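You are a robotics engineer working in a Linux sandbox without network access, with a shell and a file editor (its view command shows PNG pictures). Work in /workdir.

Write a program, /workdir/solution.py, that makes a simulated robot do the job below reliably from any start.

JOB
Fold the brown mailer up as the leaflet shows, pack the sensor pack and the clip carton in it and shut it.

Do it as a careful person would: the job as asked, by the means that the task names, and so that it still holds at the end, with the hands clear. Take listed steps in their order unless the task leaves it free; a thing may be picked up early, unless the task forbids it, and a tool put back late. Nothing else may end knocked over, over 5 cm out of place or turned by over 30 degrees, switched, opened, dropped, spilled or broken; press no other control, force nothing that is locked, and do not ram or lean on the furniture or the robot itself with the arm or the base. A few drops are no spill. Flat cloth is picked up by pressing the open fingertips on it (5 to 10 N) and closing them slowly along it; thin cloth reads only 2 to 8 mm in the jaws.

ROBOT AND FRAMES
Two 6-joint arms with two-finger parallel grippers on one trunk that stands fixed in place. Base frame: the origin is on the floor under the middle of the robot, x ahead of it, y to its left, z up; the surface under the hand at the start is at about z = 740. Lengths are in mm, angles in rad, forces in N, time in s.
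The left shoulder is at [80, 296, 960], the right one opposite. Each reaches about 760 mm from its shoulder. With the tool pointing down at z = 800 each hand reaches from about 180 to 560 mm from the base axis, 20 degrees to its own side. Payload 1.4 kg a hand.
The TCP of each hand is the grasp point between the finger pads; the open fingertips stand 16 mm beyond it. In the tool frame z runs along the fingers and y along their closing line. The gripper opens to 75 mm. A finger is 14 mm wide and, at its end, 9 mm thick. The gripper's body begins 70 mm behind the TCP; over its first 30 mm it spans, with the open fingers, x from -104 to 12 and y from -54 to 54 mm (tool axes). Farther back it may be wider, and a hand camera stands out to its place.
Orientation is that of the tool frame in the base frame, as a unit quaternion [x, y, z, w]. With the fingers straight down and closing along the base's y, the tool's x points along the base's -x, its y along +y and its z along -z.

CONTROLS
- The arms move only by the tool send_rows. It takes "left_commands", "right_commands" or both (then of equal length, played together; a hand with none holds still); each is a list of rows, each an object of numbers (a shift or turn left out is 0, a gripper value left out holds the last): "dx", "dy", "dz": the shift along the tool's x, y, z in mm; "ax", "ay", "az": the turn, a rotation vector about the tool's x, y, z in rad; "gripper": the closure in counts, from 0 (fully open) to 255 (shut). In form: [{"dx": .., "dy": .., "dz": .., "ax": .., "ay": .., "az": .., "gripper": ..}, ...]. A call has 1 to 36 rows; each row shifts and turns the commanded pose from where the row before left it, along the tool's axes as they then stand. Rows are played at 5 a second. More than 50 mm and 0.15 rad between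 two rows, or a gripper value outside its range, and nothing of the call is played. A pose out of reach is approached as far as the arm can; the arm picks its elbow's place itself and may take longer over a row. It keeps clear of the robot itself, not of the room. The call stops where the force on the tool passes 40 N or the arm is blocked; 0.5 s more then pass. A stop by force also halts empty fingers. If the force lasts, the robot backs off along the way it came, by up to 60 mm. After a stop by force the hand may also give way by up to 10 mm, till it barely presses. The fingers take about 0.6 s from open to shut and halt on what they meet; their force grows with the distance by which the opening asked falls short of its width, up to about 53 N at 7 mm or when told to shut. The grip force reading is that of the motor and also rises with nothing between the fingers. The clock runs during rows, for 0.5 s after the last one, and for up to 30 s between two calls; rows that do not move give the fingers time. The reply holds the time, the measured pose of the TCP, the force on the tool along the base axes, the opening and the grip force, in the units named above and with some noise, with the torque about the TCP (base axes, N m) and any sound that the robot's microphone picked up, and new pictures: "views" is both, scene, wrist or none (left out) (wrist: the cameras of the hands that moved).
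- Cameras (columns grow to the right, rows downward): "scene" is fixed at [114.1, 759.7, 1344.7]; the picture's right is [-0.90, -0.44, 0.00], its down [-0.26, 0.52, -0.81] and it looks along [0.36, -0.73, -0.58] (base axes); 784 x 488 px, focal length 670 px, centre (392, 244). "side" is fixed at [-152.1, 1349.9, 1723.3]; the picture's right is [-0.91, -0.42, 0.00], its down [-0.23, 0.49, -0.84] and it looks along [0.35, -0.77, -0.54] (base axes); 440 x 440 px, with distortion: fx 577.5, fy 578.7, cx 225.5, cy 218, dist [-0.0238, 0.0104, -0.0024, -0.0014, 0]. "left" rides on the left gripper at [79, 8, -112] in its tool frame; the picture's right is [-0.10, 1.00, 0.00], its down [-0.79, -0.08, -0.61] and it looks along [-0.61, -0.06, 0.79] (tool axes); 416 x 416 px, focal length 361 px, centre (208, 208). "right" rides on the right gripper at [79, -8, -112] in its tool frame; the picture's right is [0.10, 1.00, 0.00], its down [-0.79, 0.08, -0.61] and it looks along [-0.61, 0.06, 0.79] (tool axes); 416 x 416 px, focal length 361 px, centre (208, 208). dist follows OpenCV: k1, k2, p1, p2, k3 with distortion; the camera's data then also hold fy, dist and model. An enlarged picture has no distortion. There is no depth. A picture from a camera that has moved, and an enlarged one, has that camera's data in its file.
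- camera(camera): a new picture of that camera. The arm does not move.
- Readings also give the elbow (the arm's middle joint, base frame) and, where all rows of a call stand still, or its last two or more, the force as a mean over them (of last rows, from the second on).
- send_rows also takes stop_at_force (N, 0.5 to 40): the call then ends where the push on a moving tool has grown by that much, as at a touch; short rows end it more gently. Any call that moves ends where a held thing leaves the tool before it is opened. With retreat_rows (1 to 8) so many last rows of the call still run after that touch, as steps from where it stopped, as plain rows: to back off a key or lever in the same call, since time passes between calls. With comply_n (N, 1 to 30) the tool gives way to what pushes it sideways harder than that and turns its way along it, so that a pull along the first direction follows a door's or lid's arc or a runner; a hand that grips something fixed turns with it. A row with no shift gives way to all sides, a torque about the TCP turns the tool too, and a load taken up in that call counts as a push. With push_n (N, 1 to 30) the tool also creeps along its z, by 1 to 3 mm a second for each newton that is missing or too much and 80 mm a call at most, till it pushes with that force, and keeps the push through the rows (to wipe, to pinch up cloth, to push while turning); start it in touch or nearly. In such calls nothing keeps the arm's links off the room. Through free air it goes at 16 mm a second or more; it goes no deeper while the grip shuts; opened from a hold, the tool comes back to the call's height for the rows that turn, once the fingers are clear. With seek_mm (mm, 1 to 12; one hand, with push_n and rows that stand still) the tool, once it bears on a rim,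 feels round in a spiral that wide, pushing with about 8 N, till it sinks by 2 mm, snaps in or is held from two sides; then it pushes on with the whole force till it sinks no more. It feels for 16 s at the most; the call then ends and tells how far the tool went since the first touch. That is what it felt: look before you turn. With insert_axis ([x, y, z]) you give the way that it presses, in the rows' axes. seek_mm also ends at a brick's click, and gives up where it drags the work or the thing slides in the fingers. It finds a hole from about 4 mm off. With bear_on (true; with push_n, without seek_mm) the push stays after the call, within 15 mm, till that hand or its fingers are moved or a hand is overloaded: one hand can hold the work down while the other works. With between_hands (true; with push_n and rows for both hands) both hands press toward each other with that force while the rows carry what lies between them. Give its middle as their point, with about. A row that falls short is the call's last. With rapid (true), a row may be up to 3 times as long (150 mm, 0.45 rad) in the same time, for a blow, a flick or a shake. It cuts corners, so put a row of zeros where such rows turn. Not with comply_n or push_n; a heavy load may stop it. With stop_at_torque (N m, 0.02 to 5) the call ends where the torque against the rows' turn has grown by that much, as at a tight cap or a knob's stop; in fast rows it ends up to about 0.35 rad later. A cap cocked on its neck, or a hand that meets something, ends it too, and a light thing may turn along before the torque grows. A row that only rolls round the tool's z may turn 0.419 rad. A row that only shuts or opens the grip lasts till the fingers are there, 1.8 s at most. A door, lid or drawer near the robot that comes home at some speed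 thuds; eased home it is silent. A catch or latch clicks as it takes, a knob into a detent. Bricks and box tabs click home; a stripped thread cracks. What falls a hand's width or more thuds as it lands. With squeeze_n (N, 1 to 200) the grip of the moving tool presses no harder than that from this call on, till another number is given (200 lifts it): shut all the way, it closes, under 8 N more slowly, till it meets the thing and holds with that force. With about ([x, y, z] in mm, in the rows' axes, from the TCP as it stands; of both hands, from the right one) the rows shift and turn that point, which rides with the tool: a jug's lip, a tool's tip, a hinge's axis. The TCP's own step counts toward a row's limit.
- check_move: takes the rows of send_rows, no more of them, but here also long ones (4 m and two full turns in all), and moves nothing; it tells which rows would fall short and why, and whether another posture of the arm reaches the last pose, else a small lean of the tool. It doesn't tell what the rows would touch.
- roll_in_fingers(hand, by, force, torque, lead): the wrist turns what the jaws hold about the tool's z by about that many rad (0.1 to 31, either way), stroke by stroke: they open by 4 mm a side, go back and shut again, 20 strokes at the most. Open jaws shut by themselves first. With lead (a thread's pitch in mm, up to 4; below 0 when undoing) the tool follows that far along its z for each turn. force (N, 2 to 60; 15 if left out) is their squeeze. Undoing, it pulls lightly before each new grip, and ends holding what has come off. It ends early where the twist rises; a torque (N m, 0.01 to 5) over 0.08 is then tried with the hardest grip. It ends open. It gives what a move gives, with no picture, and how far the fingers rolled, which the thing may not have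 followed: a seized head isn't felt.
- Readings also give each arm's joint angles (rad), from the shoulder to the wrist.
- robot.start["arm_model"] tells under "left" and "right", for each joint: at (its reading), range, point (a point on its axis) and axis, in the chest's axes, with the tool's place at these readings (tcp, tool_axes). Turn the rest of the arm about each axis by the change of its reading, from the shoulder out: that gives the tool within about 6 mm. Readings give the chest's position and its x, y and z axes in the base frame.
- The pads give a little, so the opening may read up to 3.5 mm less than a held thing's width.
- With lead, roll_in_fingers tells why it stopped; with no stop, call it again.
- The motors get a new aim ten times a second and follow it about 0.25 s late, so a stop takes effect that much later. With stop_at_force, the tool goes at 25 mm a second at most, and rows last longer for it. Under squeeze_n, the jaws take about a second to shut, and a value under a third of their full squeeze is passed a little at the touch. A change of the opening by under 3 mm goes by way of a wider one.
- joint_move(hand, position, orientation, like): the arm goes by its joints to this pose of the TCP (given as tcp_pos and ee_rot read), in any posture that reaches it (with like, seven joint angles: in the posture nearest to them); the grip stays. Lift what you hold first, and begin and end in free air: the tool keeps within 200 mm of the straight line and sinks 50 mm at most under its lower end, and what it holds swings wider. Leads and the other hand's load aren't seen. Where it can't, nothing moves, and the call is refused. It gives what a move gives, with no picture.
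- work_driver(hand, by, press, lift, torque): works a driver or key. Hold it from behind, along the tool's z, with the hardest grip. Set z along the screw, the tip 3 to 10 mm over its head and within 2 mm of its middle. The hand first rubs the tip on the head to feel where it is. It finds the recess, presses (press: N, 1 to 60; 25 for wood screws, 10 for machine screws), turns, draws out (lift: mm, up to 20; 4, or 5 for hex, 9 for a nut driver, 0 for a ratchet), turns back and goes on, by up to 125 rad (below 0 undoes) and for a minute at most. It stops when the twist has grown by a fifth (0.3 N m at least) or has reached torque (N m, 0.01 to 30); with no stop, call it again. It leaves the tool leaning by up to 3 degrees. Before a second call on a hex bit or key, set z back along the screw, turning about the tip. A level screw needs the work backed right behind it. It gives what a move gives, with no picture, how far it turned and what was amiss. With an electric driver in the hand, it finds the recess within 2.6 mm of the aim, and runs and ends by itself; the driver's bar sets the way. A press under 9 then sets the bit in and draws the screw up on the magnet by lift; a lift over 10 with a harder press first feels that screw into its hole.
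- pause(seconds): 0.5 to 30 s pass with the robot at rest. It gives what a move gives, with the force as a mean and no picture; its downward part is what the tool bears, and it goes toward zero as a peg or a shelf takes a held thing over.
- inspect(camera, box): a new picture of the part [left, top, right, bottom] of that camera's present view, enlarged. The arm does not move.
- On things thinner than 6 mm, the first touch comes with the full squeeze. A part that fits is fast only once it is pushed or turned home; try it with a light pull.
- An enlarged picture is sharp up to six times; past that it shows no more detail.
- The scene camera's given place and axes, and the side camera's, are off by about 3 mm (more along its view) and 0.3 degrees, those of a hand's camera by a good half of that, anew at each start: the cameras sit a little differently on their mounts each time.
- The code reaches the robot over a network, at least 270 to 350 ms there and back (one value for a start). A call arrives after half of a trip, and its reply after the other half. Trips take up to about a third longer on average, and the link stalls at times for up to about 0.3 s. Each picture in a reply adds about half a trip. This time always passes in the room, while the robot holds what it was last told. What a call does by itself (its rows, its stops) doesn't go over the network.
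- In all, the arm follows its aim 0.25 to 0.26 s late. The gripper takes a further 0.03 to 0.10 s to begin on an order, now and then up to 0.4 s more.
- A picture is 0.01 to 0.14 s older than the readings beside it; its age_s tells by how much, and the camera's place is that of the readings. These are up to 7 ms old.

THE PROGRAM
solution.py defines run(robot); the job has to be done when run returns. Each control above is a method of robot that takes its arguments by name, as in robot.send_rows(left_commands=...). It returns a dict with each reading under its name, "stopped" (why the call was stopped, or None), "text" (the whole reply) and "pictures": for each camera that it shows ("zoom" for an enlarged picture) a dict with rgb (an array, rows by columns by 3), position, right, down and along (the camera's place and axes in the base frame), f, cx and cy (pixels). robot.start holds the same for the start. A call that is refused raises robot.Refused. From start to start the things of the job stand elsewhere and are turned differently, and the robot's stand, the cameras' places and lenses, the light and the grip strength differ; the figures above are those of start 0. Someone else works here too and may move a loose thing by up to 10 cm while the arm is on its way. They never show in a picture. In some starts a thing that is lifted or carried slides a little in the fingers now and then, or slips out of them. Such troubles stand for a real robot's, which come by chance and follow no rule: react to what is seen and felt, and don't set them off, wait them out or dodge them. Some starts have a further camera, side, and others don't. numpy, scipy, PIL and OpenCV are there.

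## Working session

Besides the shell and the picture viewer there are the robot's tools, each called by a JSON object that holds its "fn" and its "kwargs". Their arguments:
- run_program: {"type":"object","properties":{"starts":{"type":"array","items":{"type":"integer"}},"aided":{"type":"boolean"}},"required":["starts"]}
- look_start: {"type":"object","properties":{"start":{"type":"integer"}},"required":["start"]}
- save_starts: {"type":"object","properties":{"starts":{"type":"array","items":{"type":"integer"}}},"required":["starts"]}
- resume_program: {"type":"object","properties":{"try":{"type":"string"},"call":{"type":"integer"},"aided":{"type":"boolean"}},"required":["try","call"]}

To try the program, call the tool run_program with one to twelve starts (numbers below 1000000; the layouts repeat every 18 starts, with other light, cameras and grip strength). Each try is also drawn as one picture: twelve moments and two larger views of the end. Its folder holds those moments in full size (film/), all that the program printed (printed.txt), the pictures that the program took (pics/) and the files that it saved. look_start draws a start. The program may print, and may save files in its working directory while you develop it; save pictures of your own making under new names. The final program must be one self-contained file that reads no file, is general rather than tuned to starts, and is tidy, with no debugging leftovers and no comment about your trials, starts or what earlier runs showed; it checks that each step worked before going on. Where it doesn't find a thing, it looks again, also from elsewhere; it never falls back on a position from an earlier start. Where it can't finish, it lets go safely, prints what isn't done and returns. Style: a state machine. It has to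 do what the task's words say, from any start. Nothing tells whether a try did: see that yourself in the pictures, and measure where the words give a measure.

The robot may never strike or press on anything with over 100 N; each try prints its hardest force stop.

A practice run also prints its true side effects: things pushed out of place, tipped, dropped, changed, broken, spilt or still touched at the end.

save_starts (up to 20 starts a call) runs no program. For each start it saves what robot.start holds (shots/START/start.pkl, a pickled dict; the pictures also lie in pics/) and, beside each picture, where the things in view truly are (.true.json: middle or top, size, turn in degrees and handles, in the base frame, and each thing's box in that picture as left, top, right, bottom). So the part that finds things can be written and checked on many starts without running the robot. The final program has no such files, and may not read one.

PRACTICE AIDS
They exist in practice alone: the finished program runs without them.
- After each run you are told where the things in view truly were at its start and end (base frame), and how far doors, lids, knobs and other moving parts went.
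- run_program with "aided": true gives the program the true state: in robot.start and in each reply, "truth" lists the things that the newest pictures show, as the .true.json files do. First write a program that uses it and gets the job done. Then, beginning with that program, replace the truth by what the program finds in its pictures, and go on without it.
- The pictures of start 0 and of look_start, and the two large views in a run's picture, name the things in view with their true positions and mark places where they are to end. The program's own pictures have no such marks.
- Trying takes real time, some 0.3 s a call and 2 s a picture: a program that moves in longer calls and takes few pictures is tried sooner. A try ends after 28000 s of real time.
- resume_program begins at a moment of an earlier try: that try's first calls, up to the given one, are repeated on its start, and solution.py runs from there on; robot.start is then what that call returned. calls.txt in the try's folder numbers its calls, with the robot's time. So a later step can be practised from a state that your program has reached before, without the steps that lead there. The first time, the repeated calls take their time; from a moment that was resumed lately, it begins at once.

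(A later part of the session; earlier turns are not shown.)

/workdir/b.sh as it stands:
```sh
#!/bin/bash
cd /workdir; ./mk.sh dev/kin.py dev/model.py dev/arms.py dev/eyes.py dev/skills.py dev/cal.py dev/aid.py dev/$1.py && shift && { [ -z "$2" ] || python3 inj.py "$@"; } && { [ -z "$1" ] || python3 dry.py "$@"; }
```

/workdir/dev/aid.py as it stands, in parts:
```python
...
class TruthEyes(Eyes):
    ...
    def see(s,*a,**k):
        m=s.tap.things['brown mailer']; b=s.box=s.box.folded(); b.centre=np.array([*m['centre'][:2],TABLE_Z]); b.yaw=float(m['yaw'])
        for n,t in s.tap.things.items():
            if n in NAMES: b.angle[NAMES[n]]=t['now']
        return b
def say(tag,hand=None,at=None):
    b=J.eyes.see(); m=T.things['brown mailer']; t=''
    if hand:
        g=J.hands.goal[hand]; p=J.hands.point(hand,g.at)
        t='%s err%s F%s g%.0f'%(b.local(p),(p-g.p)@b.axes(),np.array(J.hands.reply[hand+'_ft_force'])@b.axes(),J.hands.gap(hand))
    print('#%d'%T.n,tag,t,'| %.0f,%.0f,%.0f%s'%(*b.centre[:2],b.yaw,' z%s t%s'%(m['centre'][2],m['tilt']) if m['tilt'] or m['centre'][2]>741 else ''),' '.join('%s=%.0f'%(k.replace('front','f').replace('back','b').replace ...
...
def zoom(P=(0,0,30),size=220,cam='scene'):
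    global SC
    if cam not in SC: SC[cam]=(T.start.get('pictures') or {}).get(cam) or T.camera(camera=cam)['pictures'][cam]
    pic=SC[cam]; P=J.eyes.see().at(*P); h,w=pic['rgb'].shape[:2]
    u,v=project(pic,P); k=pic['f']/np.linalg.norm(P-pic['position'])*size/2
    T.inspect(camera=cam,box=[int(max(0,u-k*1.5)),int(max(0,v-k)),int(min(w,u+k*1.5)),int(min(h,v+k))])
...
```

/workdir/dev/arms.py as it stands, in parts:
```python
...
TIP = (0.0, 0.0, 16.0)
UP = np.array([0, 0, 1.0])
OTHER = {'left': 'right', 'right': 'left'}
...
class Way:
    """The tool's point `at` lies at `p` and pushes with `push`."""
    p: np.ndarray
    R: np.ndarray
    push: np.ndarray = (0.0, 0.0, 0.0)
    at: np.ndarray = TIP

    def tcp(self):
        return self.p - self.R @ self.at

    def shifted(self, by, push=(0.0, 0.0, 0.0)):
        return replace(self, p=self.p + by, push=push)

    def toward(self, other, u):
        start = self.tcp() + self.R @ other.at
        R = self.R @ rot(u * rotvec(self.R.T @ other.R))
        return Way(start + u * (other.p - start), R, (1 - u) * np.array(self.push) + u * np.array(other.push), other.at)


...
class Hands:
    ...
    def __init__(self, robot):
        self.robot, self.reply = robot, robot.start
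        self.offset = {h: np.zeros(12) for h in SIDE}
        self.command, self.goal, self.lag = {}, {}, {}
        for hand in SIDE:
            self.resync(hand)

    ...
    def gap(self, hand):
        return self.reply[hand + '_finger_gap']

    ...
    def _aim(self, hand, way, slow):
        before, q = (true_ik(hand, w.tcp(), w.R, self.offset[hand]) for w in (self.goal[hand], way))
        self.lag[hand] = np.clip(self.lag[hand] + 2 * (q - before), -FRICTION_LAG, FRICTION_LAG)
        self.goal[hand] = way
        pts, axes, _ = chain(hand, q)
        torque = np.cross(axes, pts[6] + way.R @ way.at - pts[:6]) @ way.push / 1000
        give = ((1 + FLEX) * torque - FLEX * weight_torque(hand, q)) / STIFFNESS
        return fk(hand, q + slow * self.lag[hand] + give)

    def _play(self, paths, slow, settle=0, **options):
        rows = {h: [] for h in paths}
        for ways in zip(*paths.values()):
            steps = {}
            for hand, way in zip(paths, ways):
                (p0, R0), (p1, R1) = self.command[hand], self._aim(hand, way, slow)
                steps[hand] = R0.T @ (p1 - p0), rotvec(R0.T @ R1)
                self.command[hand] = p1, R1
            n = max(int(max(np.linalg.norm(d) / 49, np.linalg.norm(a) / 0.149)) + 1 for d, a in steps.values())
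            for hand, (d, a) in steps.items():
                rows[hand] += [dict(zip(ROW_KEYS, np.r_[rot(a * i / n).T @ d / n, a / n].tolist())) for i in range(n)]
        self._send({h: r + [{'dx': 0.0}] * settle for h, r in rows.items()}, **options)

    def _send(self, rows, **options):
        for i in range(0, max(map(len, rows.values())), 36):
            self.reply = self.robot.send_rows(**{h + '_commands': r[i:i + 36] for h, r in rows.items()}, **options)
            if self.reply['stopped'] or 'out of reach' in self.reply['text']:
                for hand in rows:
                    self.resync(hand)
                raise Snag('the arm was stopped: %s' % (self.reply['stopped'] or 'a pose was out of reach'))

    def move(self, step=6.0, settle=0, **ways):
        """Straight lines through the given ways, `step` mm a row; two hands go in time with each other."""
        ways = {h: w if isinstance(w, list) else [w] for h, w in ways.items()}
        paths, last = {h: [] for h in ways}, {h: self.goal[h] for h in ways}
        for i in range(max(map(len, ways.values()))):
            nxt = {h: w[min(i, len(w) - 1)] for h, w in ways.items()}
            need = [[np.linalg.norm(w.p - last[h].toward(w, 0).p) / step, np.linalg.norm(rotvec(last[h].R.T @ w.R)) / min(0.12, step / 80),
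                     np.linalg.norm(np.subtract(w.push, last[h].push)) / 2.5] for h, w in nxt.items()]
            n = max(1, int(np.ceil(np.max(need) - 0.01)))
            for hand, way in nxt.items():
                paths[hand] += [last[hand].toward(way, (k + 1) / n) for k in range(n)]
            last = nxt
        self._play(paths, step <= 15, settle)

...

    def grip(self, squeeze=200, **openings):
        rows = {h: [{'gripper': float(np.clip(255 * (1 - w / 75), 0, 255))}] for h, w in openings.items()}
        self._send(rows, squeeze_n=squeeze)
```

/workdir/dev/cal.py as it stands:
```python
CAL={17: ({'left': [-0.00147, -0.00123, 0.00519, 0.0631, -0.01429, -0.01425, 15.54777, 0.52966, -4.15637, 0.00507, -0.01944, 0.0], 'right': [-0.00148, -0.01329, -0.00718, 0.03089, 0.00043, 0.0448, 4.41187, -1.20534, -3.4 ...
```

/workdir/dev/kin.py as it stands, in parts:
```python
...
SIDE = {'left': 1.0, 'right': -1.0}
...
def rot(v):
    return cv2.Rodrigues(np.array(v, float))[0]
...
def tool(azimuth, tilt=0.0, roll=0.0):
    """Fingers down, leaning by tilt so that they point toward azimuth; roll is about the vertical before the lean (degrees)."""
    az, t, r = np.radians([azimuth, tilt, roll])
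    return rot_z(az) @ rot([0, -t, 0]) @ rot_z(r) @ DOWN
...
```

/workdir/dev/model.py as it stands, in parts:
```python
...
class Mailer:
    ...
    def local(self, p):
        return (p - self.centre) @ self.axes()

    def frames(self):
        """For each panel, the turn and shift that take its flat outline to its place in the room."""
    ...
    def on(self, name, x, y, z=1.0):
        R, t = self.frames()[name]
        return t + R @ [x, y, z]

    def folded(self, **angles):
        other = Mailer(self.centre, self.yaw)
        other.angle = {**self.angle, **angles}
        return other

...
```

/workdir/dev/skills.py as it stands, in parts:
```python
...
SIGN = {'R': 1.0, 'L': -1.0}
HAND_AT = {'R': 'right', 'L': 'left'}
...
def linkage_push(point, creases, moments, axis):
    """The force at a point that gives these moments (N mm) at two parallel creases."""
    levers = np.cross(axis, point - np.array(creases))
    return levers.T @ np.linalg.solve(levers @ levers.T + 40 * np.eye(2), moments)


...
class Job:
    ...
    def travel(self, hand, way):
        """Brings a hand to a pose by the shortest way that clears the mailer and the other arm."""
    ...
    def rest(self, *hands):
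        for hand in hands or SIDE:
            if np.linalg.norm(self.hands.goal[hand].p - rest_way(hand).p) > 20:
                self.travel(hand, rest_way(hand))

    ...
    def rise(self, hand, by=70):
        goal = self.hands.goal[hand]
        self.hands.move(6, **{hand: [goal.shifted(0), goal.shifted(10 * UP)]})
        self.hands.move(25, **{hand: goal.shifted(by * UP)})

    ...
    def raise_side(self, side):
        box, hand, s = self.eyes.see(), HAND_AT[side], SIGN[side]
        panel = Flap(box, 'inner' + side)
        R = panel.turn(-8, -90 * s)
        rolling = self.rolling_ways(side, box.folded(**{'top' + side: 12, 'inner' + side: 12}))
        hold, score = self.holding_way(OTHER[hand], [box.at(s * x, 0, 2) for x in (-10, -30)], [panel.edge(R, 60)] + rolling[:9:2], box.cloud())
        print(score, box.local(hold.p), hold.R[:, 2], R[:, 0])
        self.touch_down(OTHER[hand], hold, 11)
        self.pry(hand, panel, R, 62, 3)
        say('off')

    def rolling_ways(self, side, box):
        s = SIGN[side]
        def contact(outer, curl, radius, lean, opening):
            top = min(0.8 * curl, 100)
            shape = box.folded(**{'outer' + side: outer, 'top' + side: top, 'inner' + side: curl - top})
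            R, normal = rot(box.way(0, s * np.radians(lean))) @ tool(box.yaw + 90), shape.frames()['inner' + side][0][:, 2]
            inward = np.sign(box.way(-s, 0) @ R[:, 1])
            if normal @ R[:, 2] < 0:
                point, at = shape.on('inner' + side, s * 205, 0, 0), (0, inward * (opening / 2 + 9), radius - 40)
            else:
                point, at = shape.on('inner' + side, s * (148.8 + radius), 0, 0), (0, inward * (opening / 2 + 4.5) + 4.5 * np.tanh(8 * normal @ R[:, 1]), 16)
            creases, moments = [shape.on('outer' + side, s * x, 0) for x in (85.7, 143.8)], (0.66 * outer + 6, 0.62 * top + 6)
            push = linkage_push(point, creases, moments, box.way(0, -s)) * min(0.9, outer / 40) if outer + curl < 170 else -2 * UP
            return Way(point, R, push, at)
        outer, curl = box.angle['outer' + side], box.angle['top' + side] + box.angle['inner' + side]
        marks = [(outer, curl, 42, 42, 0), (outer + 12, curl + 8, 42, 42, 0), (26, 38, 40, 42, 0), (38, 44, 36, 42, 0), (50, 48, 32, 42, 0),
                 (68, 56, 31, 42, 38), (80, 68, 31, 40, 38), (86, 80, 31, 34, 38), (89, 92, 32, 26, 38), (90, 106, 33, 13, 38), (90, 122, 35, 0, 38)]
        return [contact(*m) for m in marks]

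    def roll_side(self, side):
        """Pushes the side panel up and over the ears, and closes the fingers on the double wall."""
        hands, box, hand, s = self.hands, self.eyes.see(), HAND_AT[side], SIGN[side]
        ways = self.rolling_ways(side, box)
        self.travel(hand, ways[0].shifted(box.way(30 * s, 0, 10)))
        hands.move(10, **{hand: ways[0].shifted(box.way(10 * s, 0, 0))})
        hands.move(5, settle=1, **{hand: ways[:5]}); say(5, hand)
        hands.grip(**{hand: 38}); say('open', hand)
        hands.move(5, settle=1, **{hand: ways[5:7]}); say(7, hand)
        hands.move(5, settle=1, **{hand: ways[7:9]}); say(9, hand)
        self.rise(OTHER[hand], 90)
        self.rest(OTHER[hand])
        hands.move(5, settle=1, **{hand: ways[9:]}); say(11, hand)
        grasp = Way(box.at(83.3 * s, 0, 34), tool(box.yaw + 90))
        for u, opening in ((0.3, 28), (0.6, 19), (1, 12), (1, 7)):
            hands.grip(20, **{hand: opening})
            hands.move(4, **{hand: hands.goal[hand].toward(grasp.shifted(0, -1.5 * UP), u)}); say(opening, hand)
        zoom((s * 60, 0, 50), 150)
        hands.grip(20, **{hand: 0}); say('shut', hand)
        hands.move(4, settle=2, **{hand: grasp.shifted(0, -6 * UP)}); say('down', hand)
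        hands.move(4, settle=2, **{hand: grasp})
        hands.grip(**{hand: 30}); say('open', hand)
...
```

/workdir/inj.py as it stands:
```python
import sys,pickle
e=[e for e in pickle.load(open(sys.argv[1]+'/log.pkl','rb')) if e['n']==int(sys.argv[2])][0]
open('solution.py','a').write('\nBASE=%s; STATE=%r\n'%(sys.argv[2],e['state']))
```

```bash
cd /workdir && python3 - <<'E'
s=open('dev/arms.py').read()
s=s.replace('''    """The tool's point `at` lies at `p` and pushes with `push`."""''','''    """The tool's point `at` lies at `p` and pushes with `push`; with `opening`, the fingers follow along."""''')
s=s.replace("    at: np.ndarray = TIP\n","    at: np.ndarray = TIP\n    opening: float = None\n")
s=s.replace("        return Way(start + u * (other.p - start), R, (1 - u) * np.array(self.push) + u * np.array(other.push), other.at)",
"""        opening = None if None in (self.opening, other.opening) else (1 - u) * self.opening + u * other.opening
        return Way(start + u * (other.p - start), R, (1 - u) * np.array(self.push) + u * np.array(other.push), other.at, opening)""")
s=s.replace('''for i in range(n)]
        self._send({h: r''','''for i in range(n)]
            for hand, way in zip(paths, ways):
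                if way.opening is not None and abs(way.opening - self.opening[hand]) > 3.2:
                    rows[hand][-1].update(self._closure(hand, way.opening))
        self._send({h: r''')
s=s.replace('''    def grip(self, squeeze=200, **openings):
        rows = {h: [{'gripper': float(np.clip(255 * (1 - w / 75), 0, 255))}] for h, w in openings.items()}
        self._send(rows, squeeze_n=squeeze)''','''    def _closure(self, hand, opening):
        self.opening[hand] = opening
        return {'gripper': float(np.clip(255 * (1 - opening / 75), 0, 255))}

    def grip(self, squeeze=200, **openings):
        self._send({h: [self._closure(h, w)] for h, w in openings.items()}, squeeze_n=squeeze)''')
s=s.replace("        self.command, self.goal, self.lag = {}, {}, {}\n","        self.command, self.goal, self.lag = {}, {}, {}\n        self.opening = {h: self.gap(h) for h in SIDE}\n")
s=s.replace("np.linalg.norm(np.subtract(w.push, last[h].push)) / 2.5]","np.linalg.norm(np.subtract(w.push, last[h].push)) / 2.5,\n                     0 if None in (w.opening, last[h].opening) else abs(w.opening - last[h].opening) / step]")
open('dev/arms.py','w').write(s)
s=open('dev/skills.py').read()
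a=s.index("    def rolling_ways")
s=s[:a]+'''    def rolling_ways(self, side, box):
        s = SIGN[side]
        def contact(outer, curl, lean, opening=None):
            top = min(0.8 * curl, 100)
            shape = box.folded(**{'outer' + side: outer, 'top' + side: top, 'inner' + side: curl - top})
            R, normal = rot(box.way(0, s * np.radians(lean))) @ tool(box.yaw + 90), shape.frames()['inner' + side][0][:, 2]
            inward, steep = np.sign(box.way(-s, 0) @ R[:, 1]), normal @ R[:, 2] > 0
            point = shape.on('inner' + side, s * (192 if steep else 205), 0, 0)
            if opening is None:
                opening = (s * (box.local(shape.on('outer' + side, s * 120, 0, 0)) - box.local(point))[0]) / np.cos(np.radians(lean))
            at = (0, inward * (opening / 2 + 4.5) + 4.5 * np.tanh(8 * normal @ R[:, 1]), 16 if steep else 1)
            creases, moments = [shape.on('outer' + side, s * x, 0) for x in (85.7, 143.8)], (0.66 * outer + 6, 0.62 * top + 6)
            push = linkage_push(point, creases, moments, box.way(0, -s)) * min(1, outer / 40) if outer + curl < 160 else -2 * UP
            return Way(point, R, push, at, opening)
        outer, curl = box.angle['outer' + side], box.angle['top' + side] + box.angle['inner' + side]
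        marks = [(outer, curl, 42, 0), (outer + 12, curl + 8, 42, 0), (28, 36, 42, 0), (42, 42, 42, 30), (54, 48, 42, 64), (68, 58, 42, 64),
                 (80, 70, 42, 64), (86, 82, 36), (89, 94, 27), (90, 108, 14), (90, 124, 0), (90, 140, 0)]
        return [contact(*m) for m in marks]

    def roll_side(self, side):
        """Pushes the side panel up and over the ears, and closes the fingers on the double wall."""
        hands, box, hand, s = self.hands, self.eyes.see(), HAND_AT[side], SIGN[side]
        ways = self.rolling_ways(side, box)
        print([round(w.opening) for w in ways])
        self.travel(hand, ways[0].shifted(box.way(30 * s, 0, 10)))
        hands.move(10, **{hand: ways[0].shifted(box.way(10 * s, 0, 0))})
        hands.move(5, settle=1, **{hand: ways[:5]}); say(5, hand)
        hands.move(5, settle=1, **{hand: ways[5:7]}); say(7, hand)
        hands.move(5, settle=1, **{hand: ways[7:9]}); say(9, hand)
        self.rise(OTHER[hand], 90)
        self.rest(OTHER[hand])
        hands.move(4, settle=1, **{hand: ways[9:]}); say(11, hand)
        grasp = Way(box.at(83.3 * s, 0, 26), tool(box.yaw + 90), opening=7)
        hands.move(4, settle=1, **{hand: hands.goal[hand].toward(grasp, 0.6)}); say(18, hand)
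        hands.move(4, settle=1, **{hand: grasp}); say(7, hand)
        zoom((s * 60, 0, 50), 150)
        hands.grip(20, **{hand: 0}); say('shut', hand)
        grasp.opening = None
        hands.move(4, settle=2, **{hand: grasp.shifted(0, -6 * UP)}); say('down', hand)
        hands.move(4, settle=2, **{hand: grasp})
        hands.grip(**{hand: 30}); say('open', hand)
        self.rise(hand)
        self.rest()
'''
s=s.replace("rolling[:9:2]","rolling[:9:2]")
open('dev/skills.py','w').write(s)
E
./b.sh x10 runs/041_start17 179
```

```text
38.07822699406031 [-30.   0.   2.] [ 0.3  0.  -1. ] [-1.  0.  0.]
[0, 0, 0, 30, 64, 64, 64, 57, 55, 49, 42, 34]
```

```bash
cd /workdir && python3 - <<'E'
s=open('dev/arms.py').read()
s=s.replace("{h: self.goal[h] for h in ways}\n        for i in range(max(map(len, ways","{h: replace(self.goal[h], opening=self.opening[h]) for h in ways}\n        for i in range(max(map(len, ways")
s=s.replace("        self.goal[hand] = way\n","        self.goal[hand] = replace(way, opening=None)\n")
open('dev/arms.py','w').write(s)
s=open('dev/skills.py').read()
s=s.replace("hands.goal[hand].toward(grasp, 0.6)","ways[-1].toward(grasp, 0.6)")
open('dev/skills.py','w').write(s)
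E
./b.sh x10 runs/041_start17 179
```

```text
38.07822699406031 [-30.   0.   2.] [ 0.3  0.  -1. ] [-1.  0.  0.]
[0, 0, 0, 30, 64, 64, 64, 57, 55, 49, 42, 34]
```

{"fn": "resume_program", "kwargs": {"try": "runs/041_start17", "call": 179, "aided": true}}

```text
start 17: the program ran to its end; ended at 579 s after 30 calls; force stops 0; side effects: none; picture: runs/044_start17/film.png
truly, at the start (base frame, mm): brown mailer middle [387.0, 68.0, 741.0], turned -149.0 degrees; sensor pack middle [382.0, 270.0, 748.0], turned -12.0 degrees; brown mailer inside top [389.0, 65.0, 742.0], turned -149.0 degrees; clip carton middle [284.0, -147.0, 748.0], turned -23.0 degrees; brown mailer front wall middle [344.0, 138.0, 741.0], turned to 0.0 degrees (shut 90.0, open 0.0); brown mailer right inner wall middle [236.0, -24.0, 741.0], turned to 0.0 degrees (shut 90.0, open 0.0); brown mailer right wall top middle [262.0, -8.0, 741.0], turned to 0.0 degrees (shut 90.0, open 0.0); brown mailer right front ear middle [254.0, 82.0, 741.0], turned to -0.0 degrees (shut 90.0, open 0.0); brown mailer right back ear middle [338.0, -56.0, 741.0], turned to 0.0 degrees (shut 90.0, open 0.0); brown mailer right outer wall middle [289.0, 8.0, 741.0], turned to -0.0 degrees (shut 90.0, open 0.0); brown mailer left front ear middle [436.0, 193.0, 741.0], turned to -0.0 degrees (shut 90.0, open 0.0); brown mailer right lid wing middle [389.0, -125.0, 741.0], turned to 0.0 degrees (shut 90.0, open 0.0); brown mailer back wall middle [430.0, -2.0, 741.0], turned to -0.0 degrees (shut 90.0, open 0.0); brown mailer left outer wall middle [485.0, 128.0, 741.0], turned to -0.0 degrees (shut 90.0, open 0.0); brown mailer lid middle [472.0, -72.0, 741.0], turned to -0.0 degrees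 (shut 90.0, open 0.0); brown mailer left wall top middle [512.0, 144.0, 741.0], turned to 0.0 degrees (shut 90.0, open 0.0)
truly, at the end (base frame, mm): brown mailer middle [427.0, -2.0, 741.0], turned -91.0 degrees; sensor pack middle [310.0, 270.0, 748.0], turned -12.0 degrees; brown mailer inside top [431.0, -2.0, 742.0], turned -91.0 degrees; clip carton middle [237.0, -150.0, 748.0], turned -6.0 degrees; brown mailer left inner wall middle [429.0, 176.0, 741.0], turned to -0.0 degrees (shut 90.0, open 0.0); brown mailer left wall top middle [429.0, 145.0, 741.0], turned to 0.0 degrees (shut 90.0, open 0.0); brown mailer right wall top middle [427.0, -85.0, 800.0], turned to 73.2 degrees (shut 90.0, open 0.0); brown mailer right front ear middle [394.0, -85.0, 770.0], turned to 89.5 degrees (shut 90.0, open 0.0); brown mailer left front ear middle [396.0, 85.0, 770.0], turned to 83.8 degrees (shut 90.0, open 0.0); brown mailer left outer wall middle [429.0, 113.0, 741.0], turned to 0.3 degrees (shut 90.0, open 0.0); brown mailer right outer wall middle [427.0, -88.0, 770.0], turned to 89.6 degrees (shut 90.0, open 0.0); brown mailer right inner wall middle [427.0, -82.0, 772.0], turned to 105.7 degrees (shut 90.0, open 0.0); brown mailer right back ear middle [460.0, -86.0, 771.0], turned to 89.4 degrees (shut 90.0, open 0.0); brown mailer right lid wing middle [530.0, -102.0, 831.0], turned to -0.4 degrees (shut 90.0, open 0.0); brown mailer left back ear middle [462.0, 85.0, 771.0], turned to 82.0 degrees (shut 90.0, open 0.0); brown mailer left lid wing middle [532.0, 96.0, 831.0], turned to 1.1 degrees (shut 90.0, open 0.0)
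truly, parts that move: brown mailer front wall turns from 90 (shut) to 0 (open) degrees: 0 at the start, 0 to 86.7 on the way, 85.6 at the end; brown mailer right inner wall turns from 90 (shut) to 0 (open) degrees: 0 at the start, 0 to 108.3 on the way, 105.7 at the end; brown mailer right wall top turns from 90 (shut) to 0 (open) degrees: 0 at the start, 0 to 92.5 on the way, 73.2 at the end; brown mailer right front ear turns from 90 (shut) to 0 (open) degrees: -0 at the start, -0 to 89.8 on the way, 89.5 at the end; brown mailer right back ear turns from 90 (shut) to 0 (open) degrees: 0 at the start, 0 to 91.9 on the way, 89.4 at the end; brown mailer right outer wall turns from 90 (shut) to 0 (open) degrees: -0 at the start, -0 to 90.3 on the way, 89.6 at the end; brown mailer left front ear turns from 90 (shut) to 0 (open) degrees: -0 at the start, -0 to 84.6 on the way, 83.8 at the end; brown mailer right lid wing turns from 90 (shut) to 0 (open) degrees: 0 at the start, -0.4 to 0.5 on the way, -0.4 at the end
#179 start  | 426,0,-91 f=87 b=83 lid=-48 feR=85 beR=85 feL=85 beL=83
38.13802877219327 [-30.   0.   2.] [ 0.3  0.  -1. ] [-1.  0.  0.]
#186 edge -0.2 [203.5  -2.4   0. ] err[-1.5 -2.4  0.1] F[ 4.6 -1.4  3.2] g0 | 426,0,-91 f=87 b=83 lid=-47 feR=85 beR=85 feL=85 beL=83
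#188 pried [176.5  -2.8  50.5] err[ 1.4 -2.8  0.9] F[ 1.8 -0.9  0.4] g0 | 426,0,-91 f=87 b=83 lid=-47 feR=85 beR=85 tR=41 iR=17 feL=85 beL=83
#189 off  | 426,0,-91 f=87 b=83 lid=-47 feR=85 beR=85 tR=16 iR=3 feL=85 beL=83
[0, 0, 0, 30, 64, 64, 64, 57, 55, 49, 42, 34]
#192 5 [113.5  -1.7  96.1] err[ 1.8 -1.7  0.6] F[1.7 0.7 1.3] g64 | 426,0,-91 f=87 b=83 lid=-47 feR=85 beR=85 oR=47 tR=43 iR=15 feL=85 beL=83
#193 7 [56.4 -2.3 85.5] err[ 1.1 -2.3  1.4] F[ 1.9 -1.4  1.1] g64 | 426,0,-91 f=86 b=82 lid=-47 feR=88 beR=88 oR=82 tR=51 iR=13 feL=85 beL=83
#194 9 [43.9 -1.  56.1] err[ 5.2 -1.  -3.1] F[ 0.5 -0.6  1.2] g57 | 426,0,-91 f=86 b=83 lid=-47 feR=90 beR=91 oR=90 tR=79 iR=17 feL=85 beL=83
#198 11 [57.3 -1.  22.9] err[ 3.1 -1.  -2.9] F[0.2 0.8 1.2] g34 | 426,2,-91 f=86 b=84 lid=-51 feR=89 beR=89 oR=89 tR=92 iR=54 feL=84 beL=83
#199 18 [79.5 -2.5 24. ] err[ 0.7 -0.1 -1.9] F[-2.6  4.6 -1. ] g16 | 427,1,-90 f=86 b=84 lid=-48 feR=90 beR=90 oR=90 tR=92 iR=73 feL=84 beL=82
#200 7 [85.1 -2.2 25.3] err[ 1.7 -0.2 -0.7] F[-0.8  2.  -1.7] g6 | 428,0,-91 f=86 b=84 lid=-47 feR=90 beR=90 oR=90 tR=72 iR=108 feL=84 beL=82
#203 shut [84.8 -2.8 26.5] err[ 2.5 -0.8  0.5] F[-0.4  1.2  0.1] g6 | 428,-1,-91 f=86 b=83 lid=-46 feR=90 beR=90 oR=90 tR=74 iR=106 feL=84 beL=82
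#204 down [84.1 -2.4 26.4] err[ 1.7 -0.4  0.4] F[-0.2  0.4  5.2] g6 | 428,-1,-91 f=86 b=83 lid=-46 feR=90 beR=90 oR=90 tR=74 iR=106 feL=84 beL=82
#206 open [84.5 -2.7 27.1] err[ 3.2 -1.6  1.1] F[ 0.2 -1.7  0.1] g30 | 427,-2,-91 f=86 b=83 lid=-46 feR=90 beR=89 oR=90 tR=73 iR=106 feL=84 beL=82
#209 end  | 427,-2,-91 f=86 b=83 lid=-46 feR=90 beR=89 oR=90 tR=73 iR=106 feL=84 beL=82
```

```bash
cd /workdir && ls dev && wc -l dev/*.py && cat b.sh
```

```text
aid.py
arms.py
cal.py
e1.py
e2.py
e3.py
e4.py
e5.py
e6.py
e7.py
eyes.py
fit0.py
kin.py
lab.py
model.py
skills.py
x1.py
x10.py
x2.py
x3.py
x4.py
x5.py
x6.py
x7.py
x8.py
x9.py
   61 dev/aid.py
  150 dev/arms.py
    1 dev/cal.py
   16 dev/e1.py
   18 dev/e2.py
   13 dev/e3.py
   18 dev/e4.py
   18 dev/e5.py
   31 dev/e6.py
   28 dev/e7.py
  187 dev/eyes.py
   29 dev/fit0.py
   94 dev/kin.py
   93 dev/lab.py
  126 dev/model.py
  413 dev/skills.py
   18 dev/x1.py
    5 dev/x10.py
    6 dev/x2.py
   25 dev/x3.py
   21 dev/x4.py
   17 dev/x5.py
    8 dev/x6.py
   16 dev/x7.py
    5 dev/x8.py
    5 dev/x9.py
 1422 total
#!/bin/bash
cd /workdir; ./mk.sh dev/kin.py dev/model.py dev/arms.py dev/eyes.py dev/skills.py dev/cal.py dev/aid.py dev/$1.py && shift && { [ -z "$2" ] || python3 inj.py "$@"; } && { [ -z "$1" ] || python3 dry.py "$@"; }
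```

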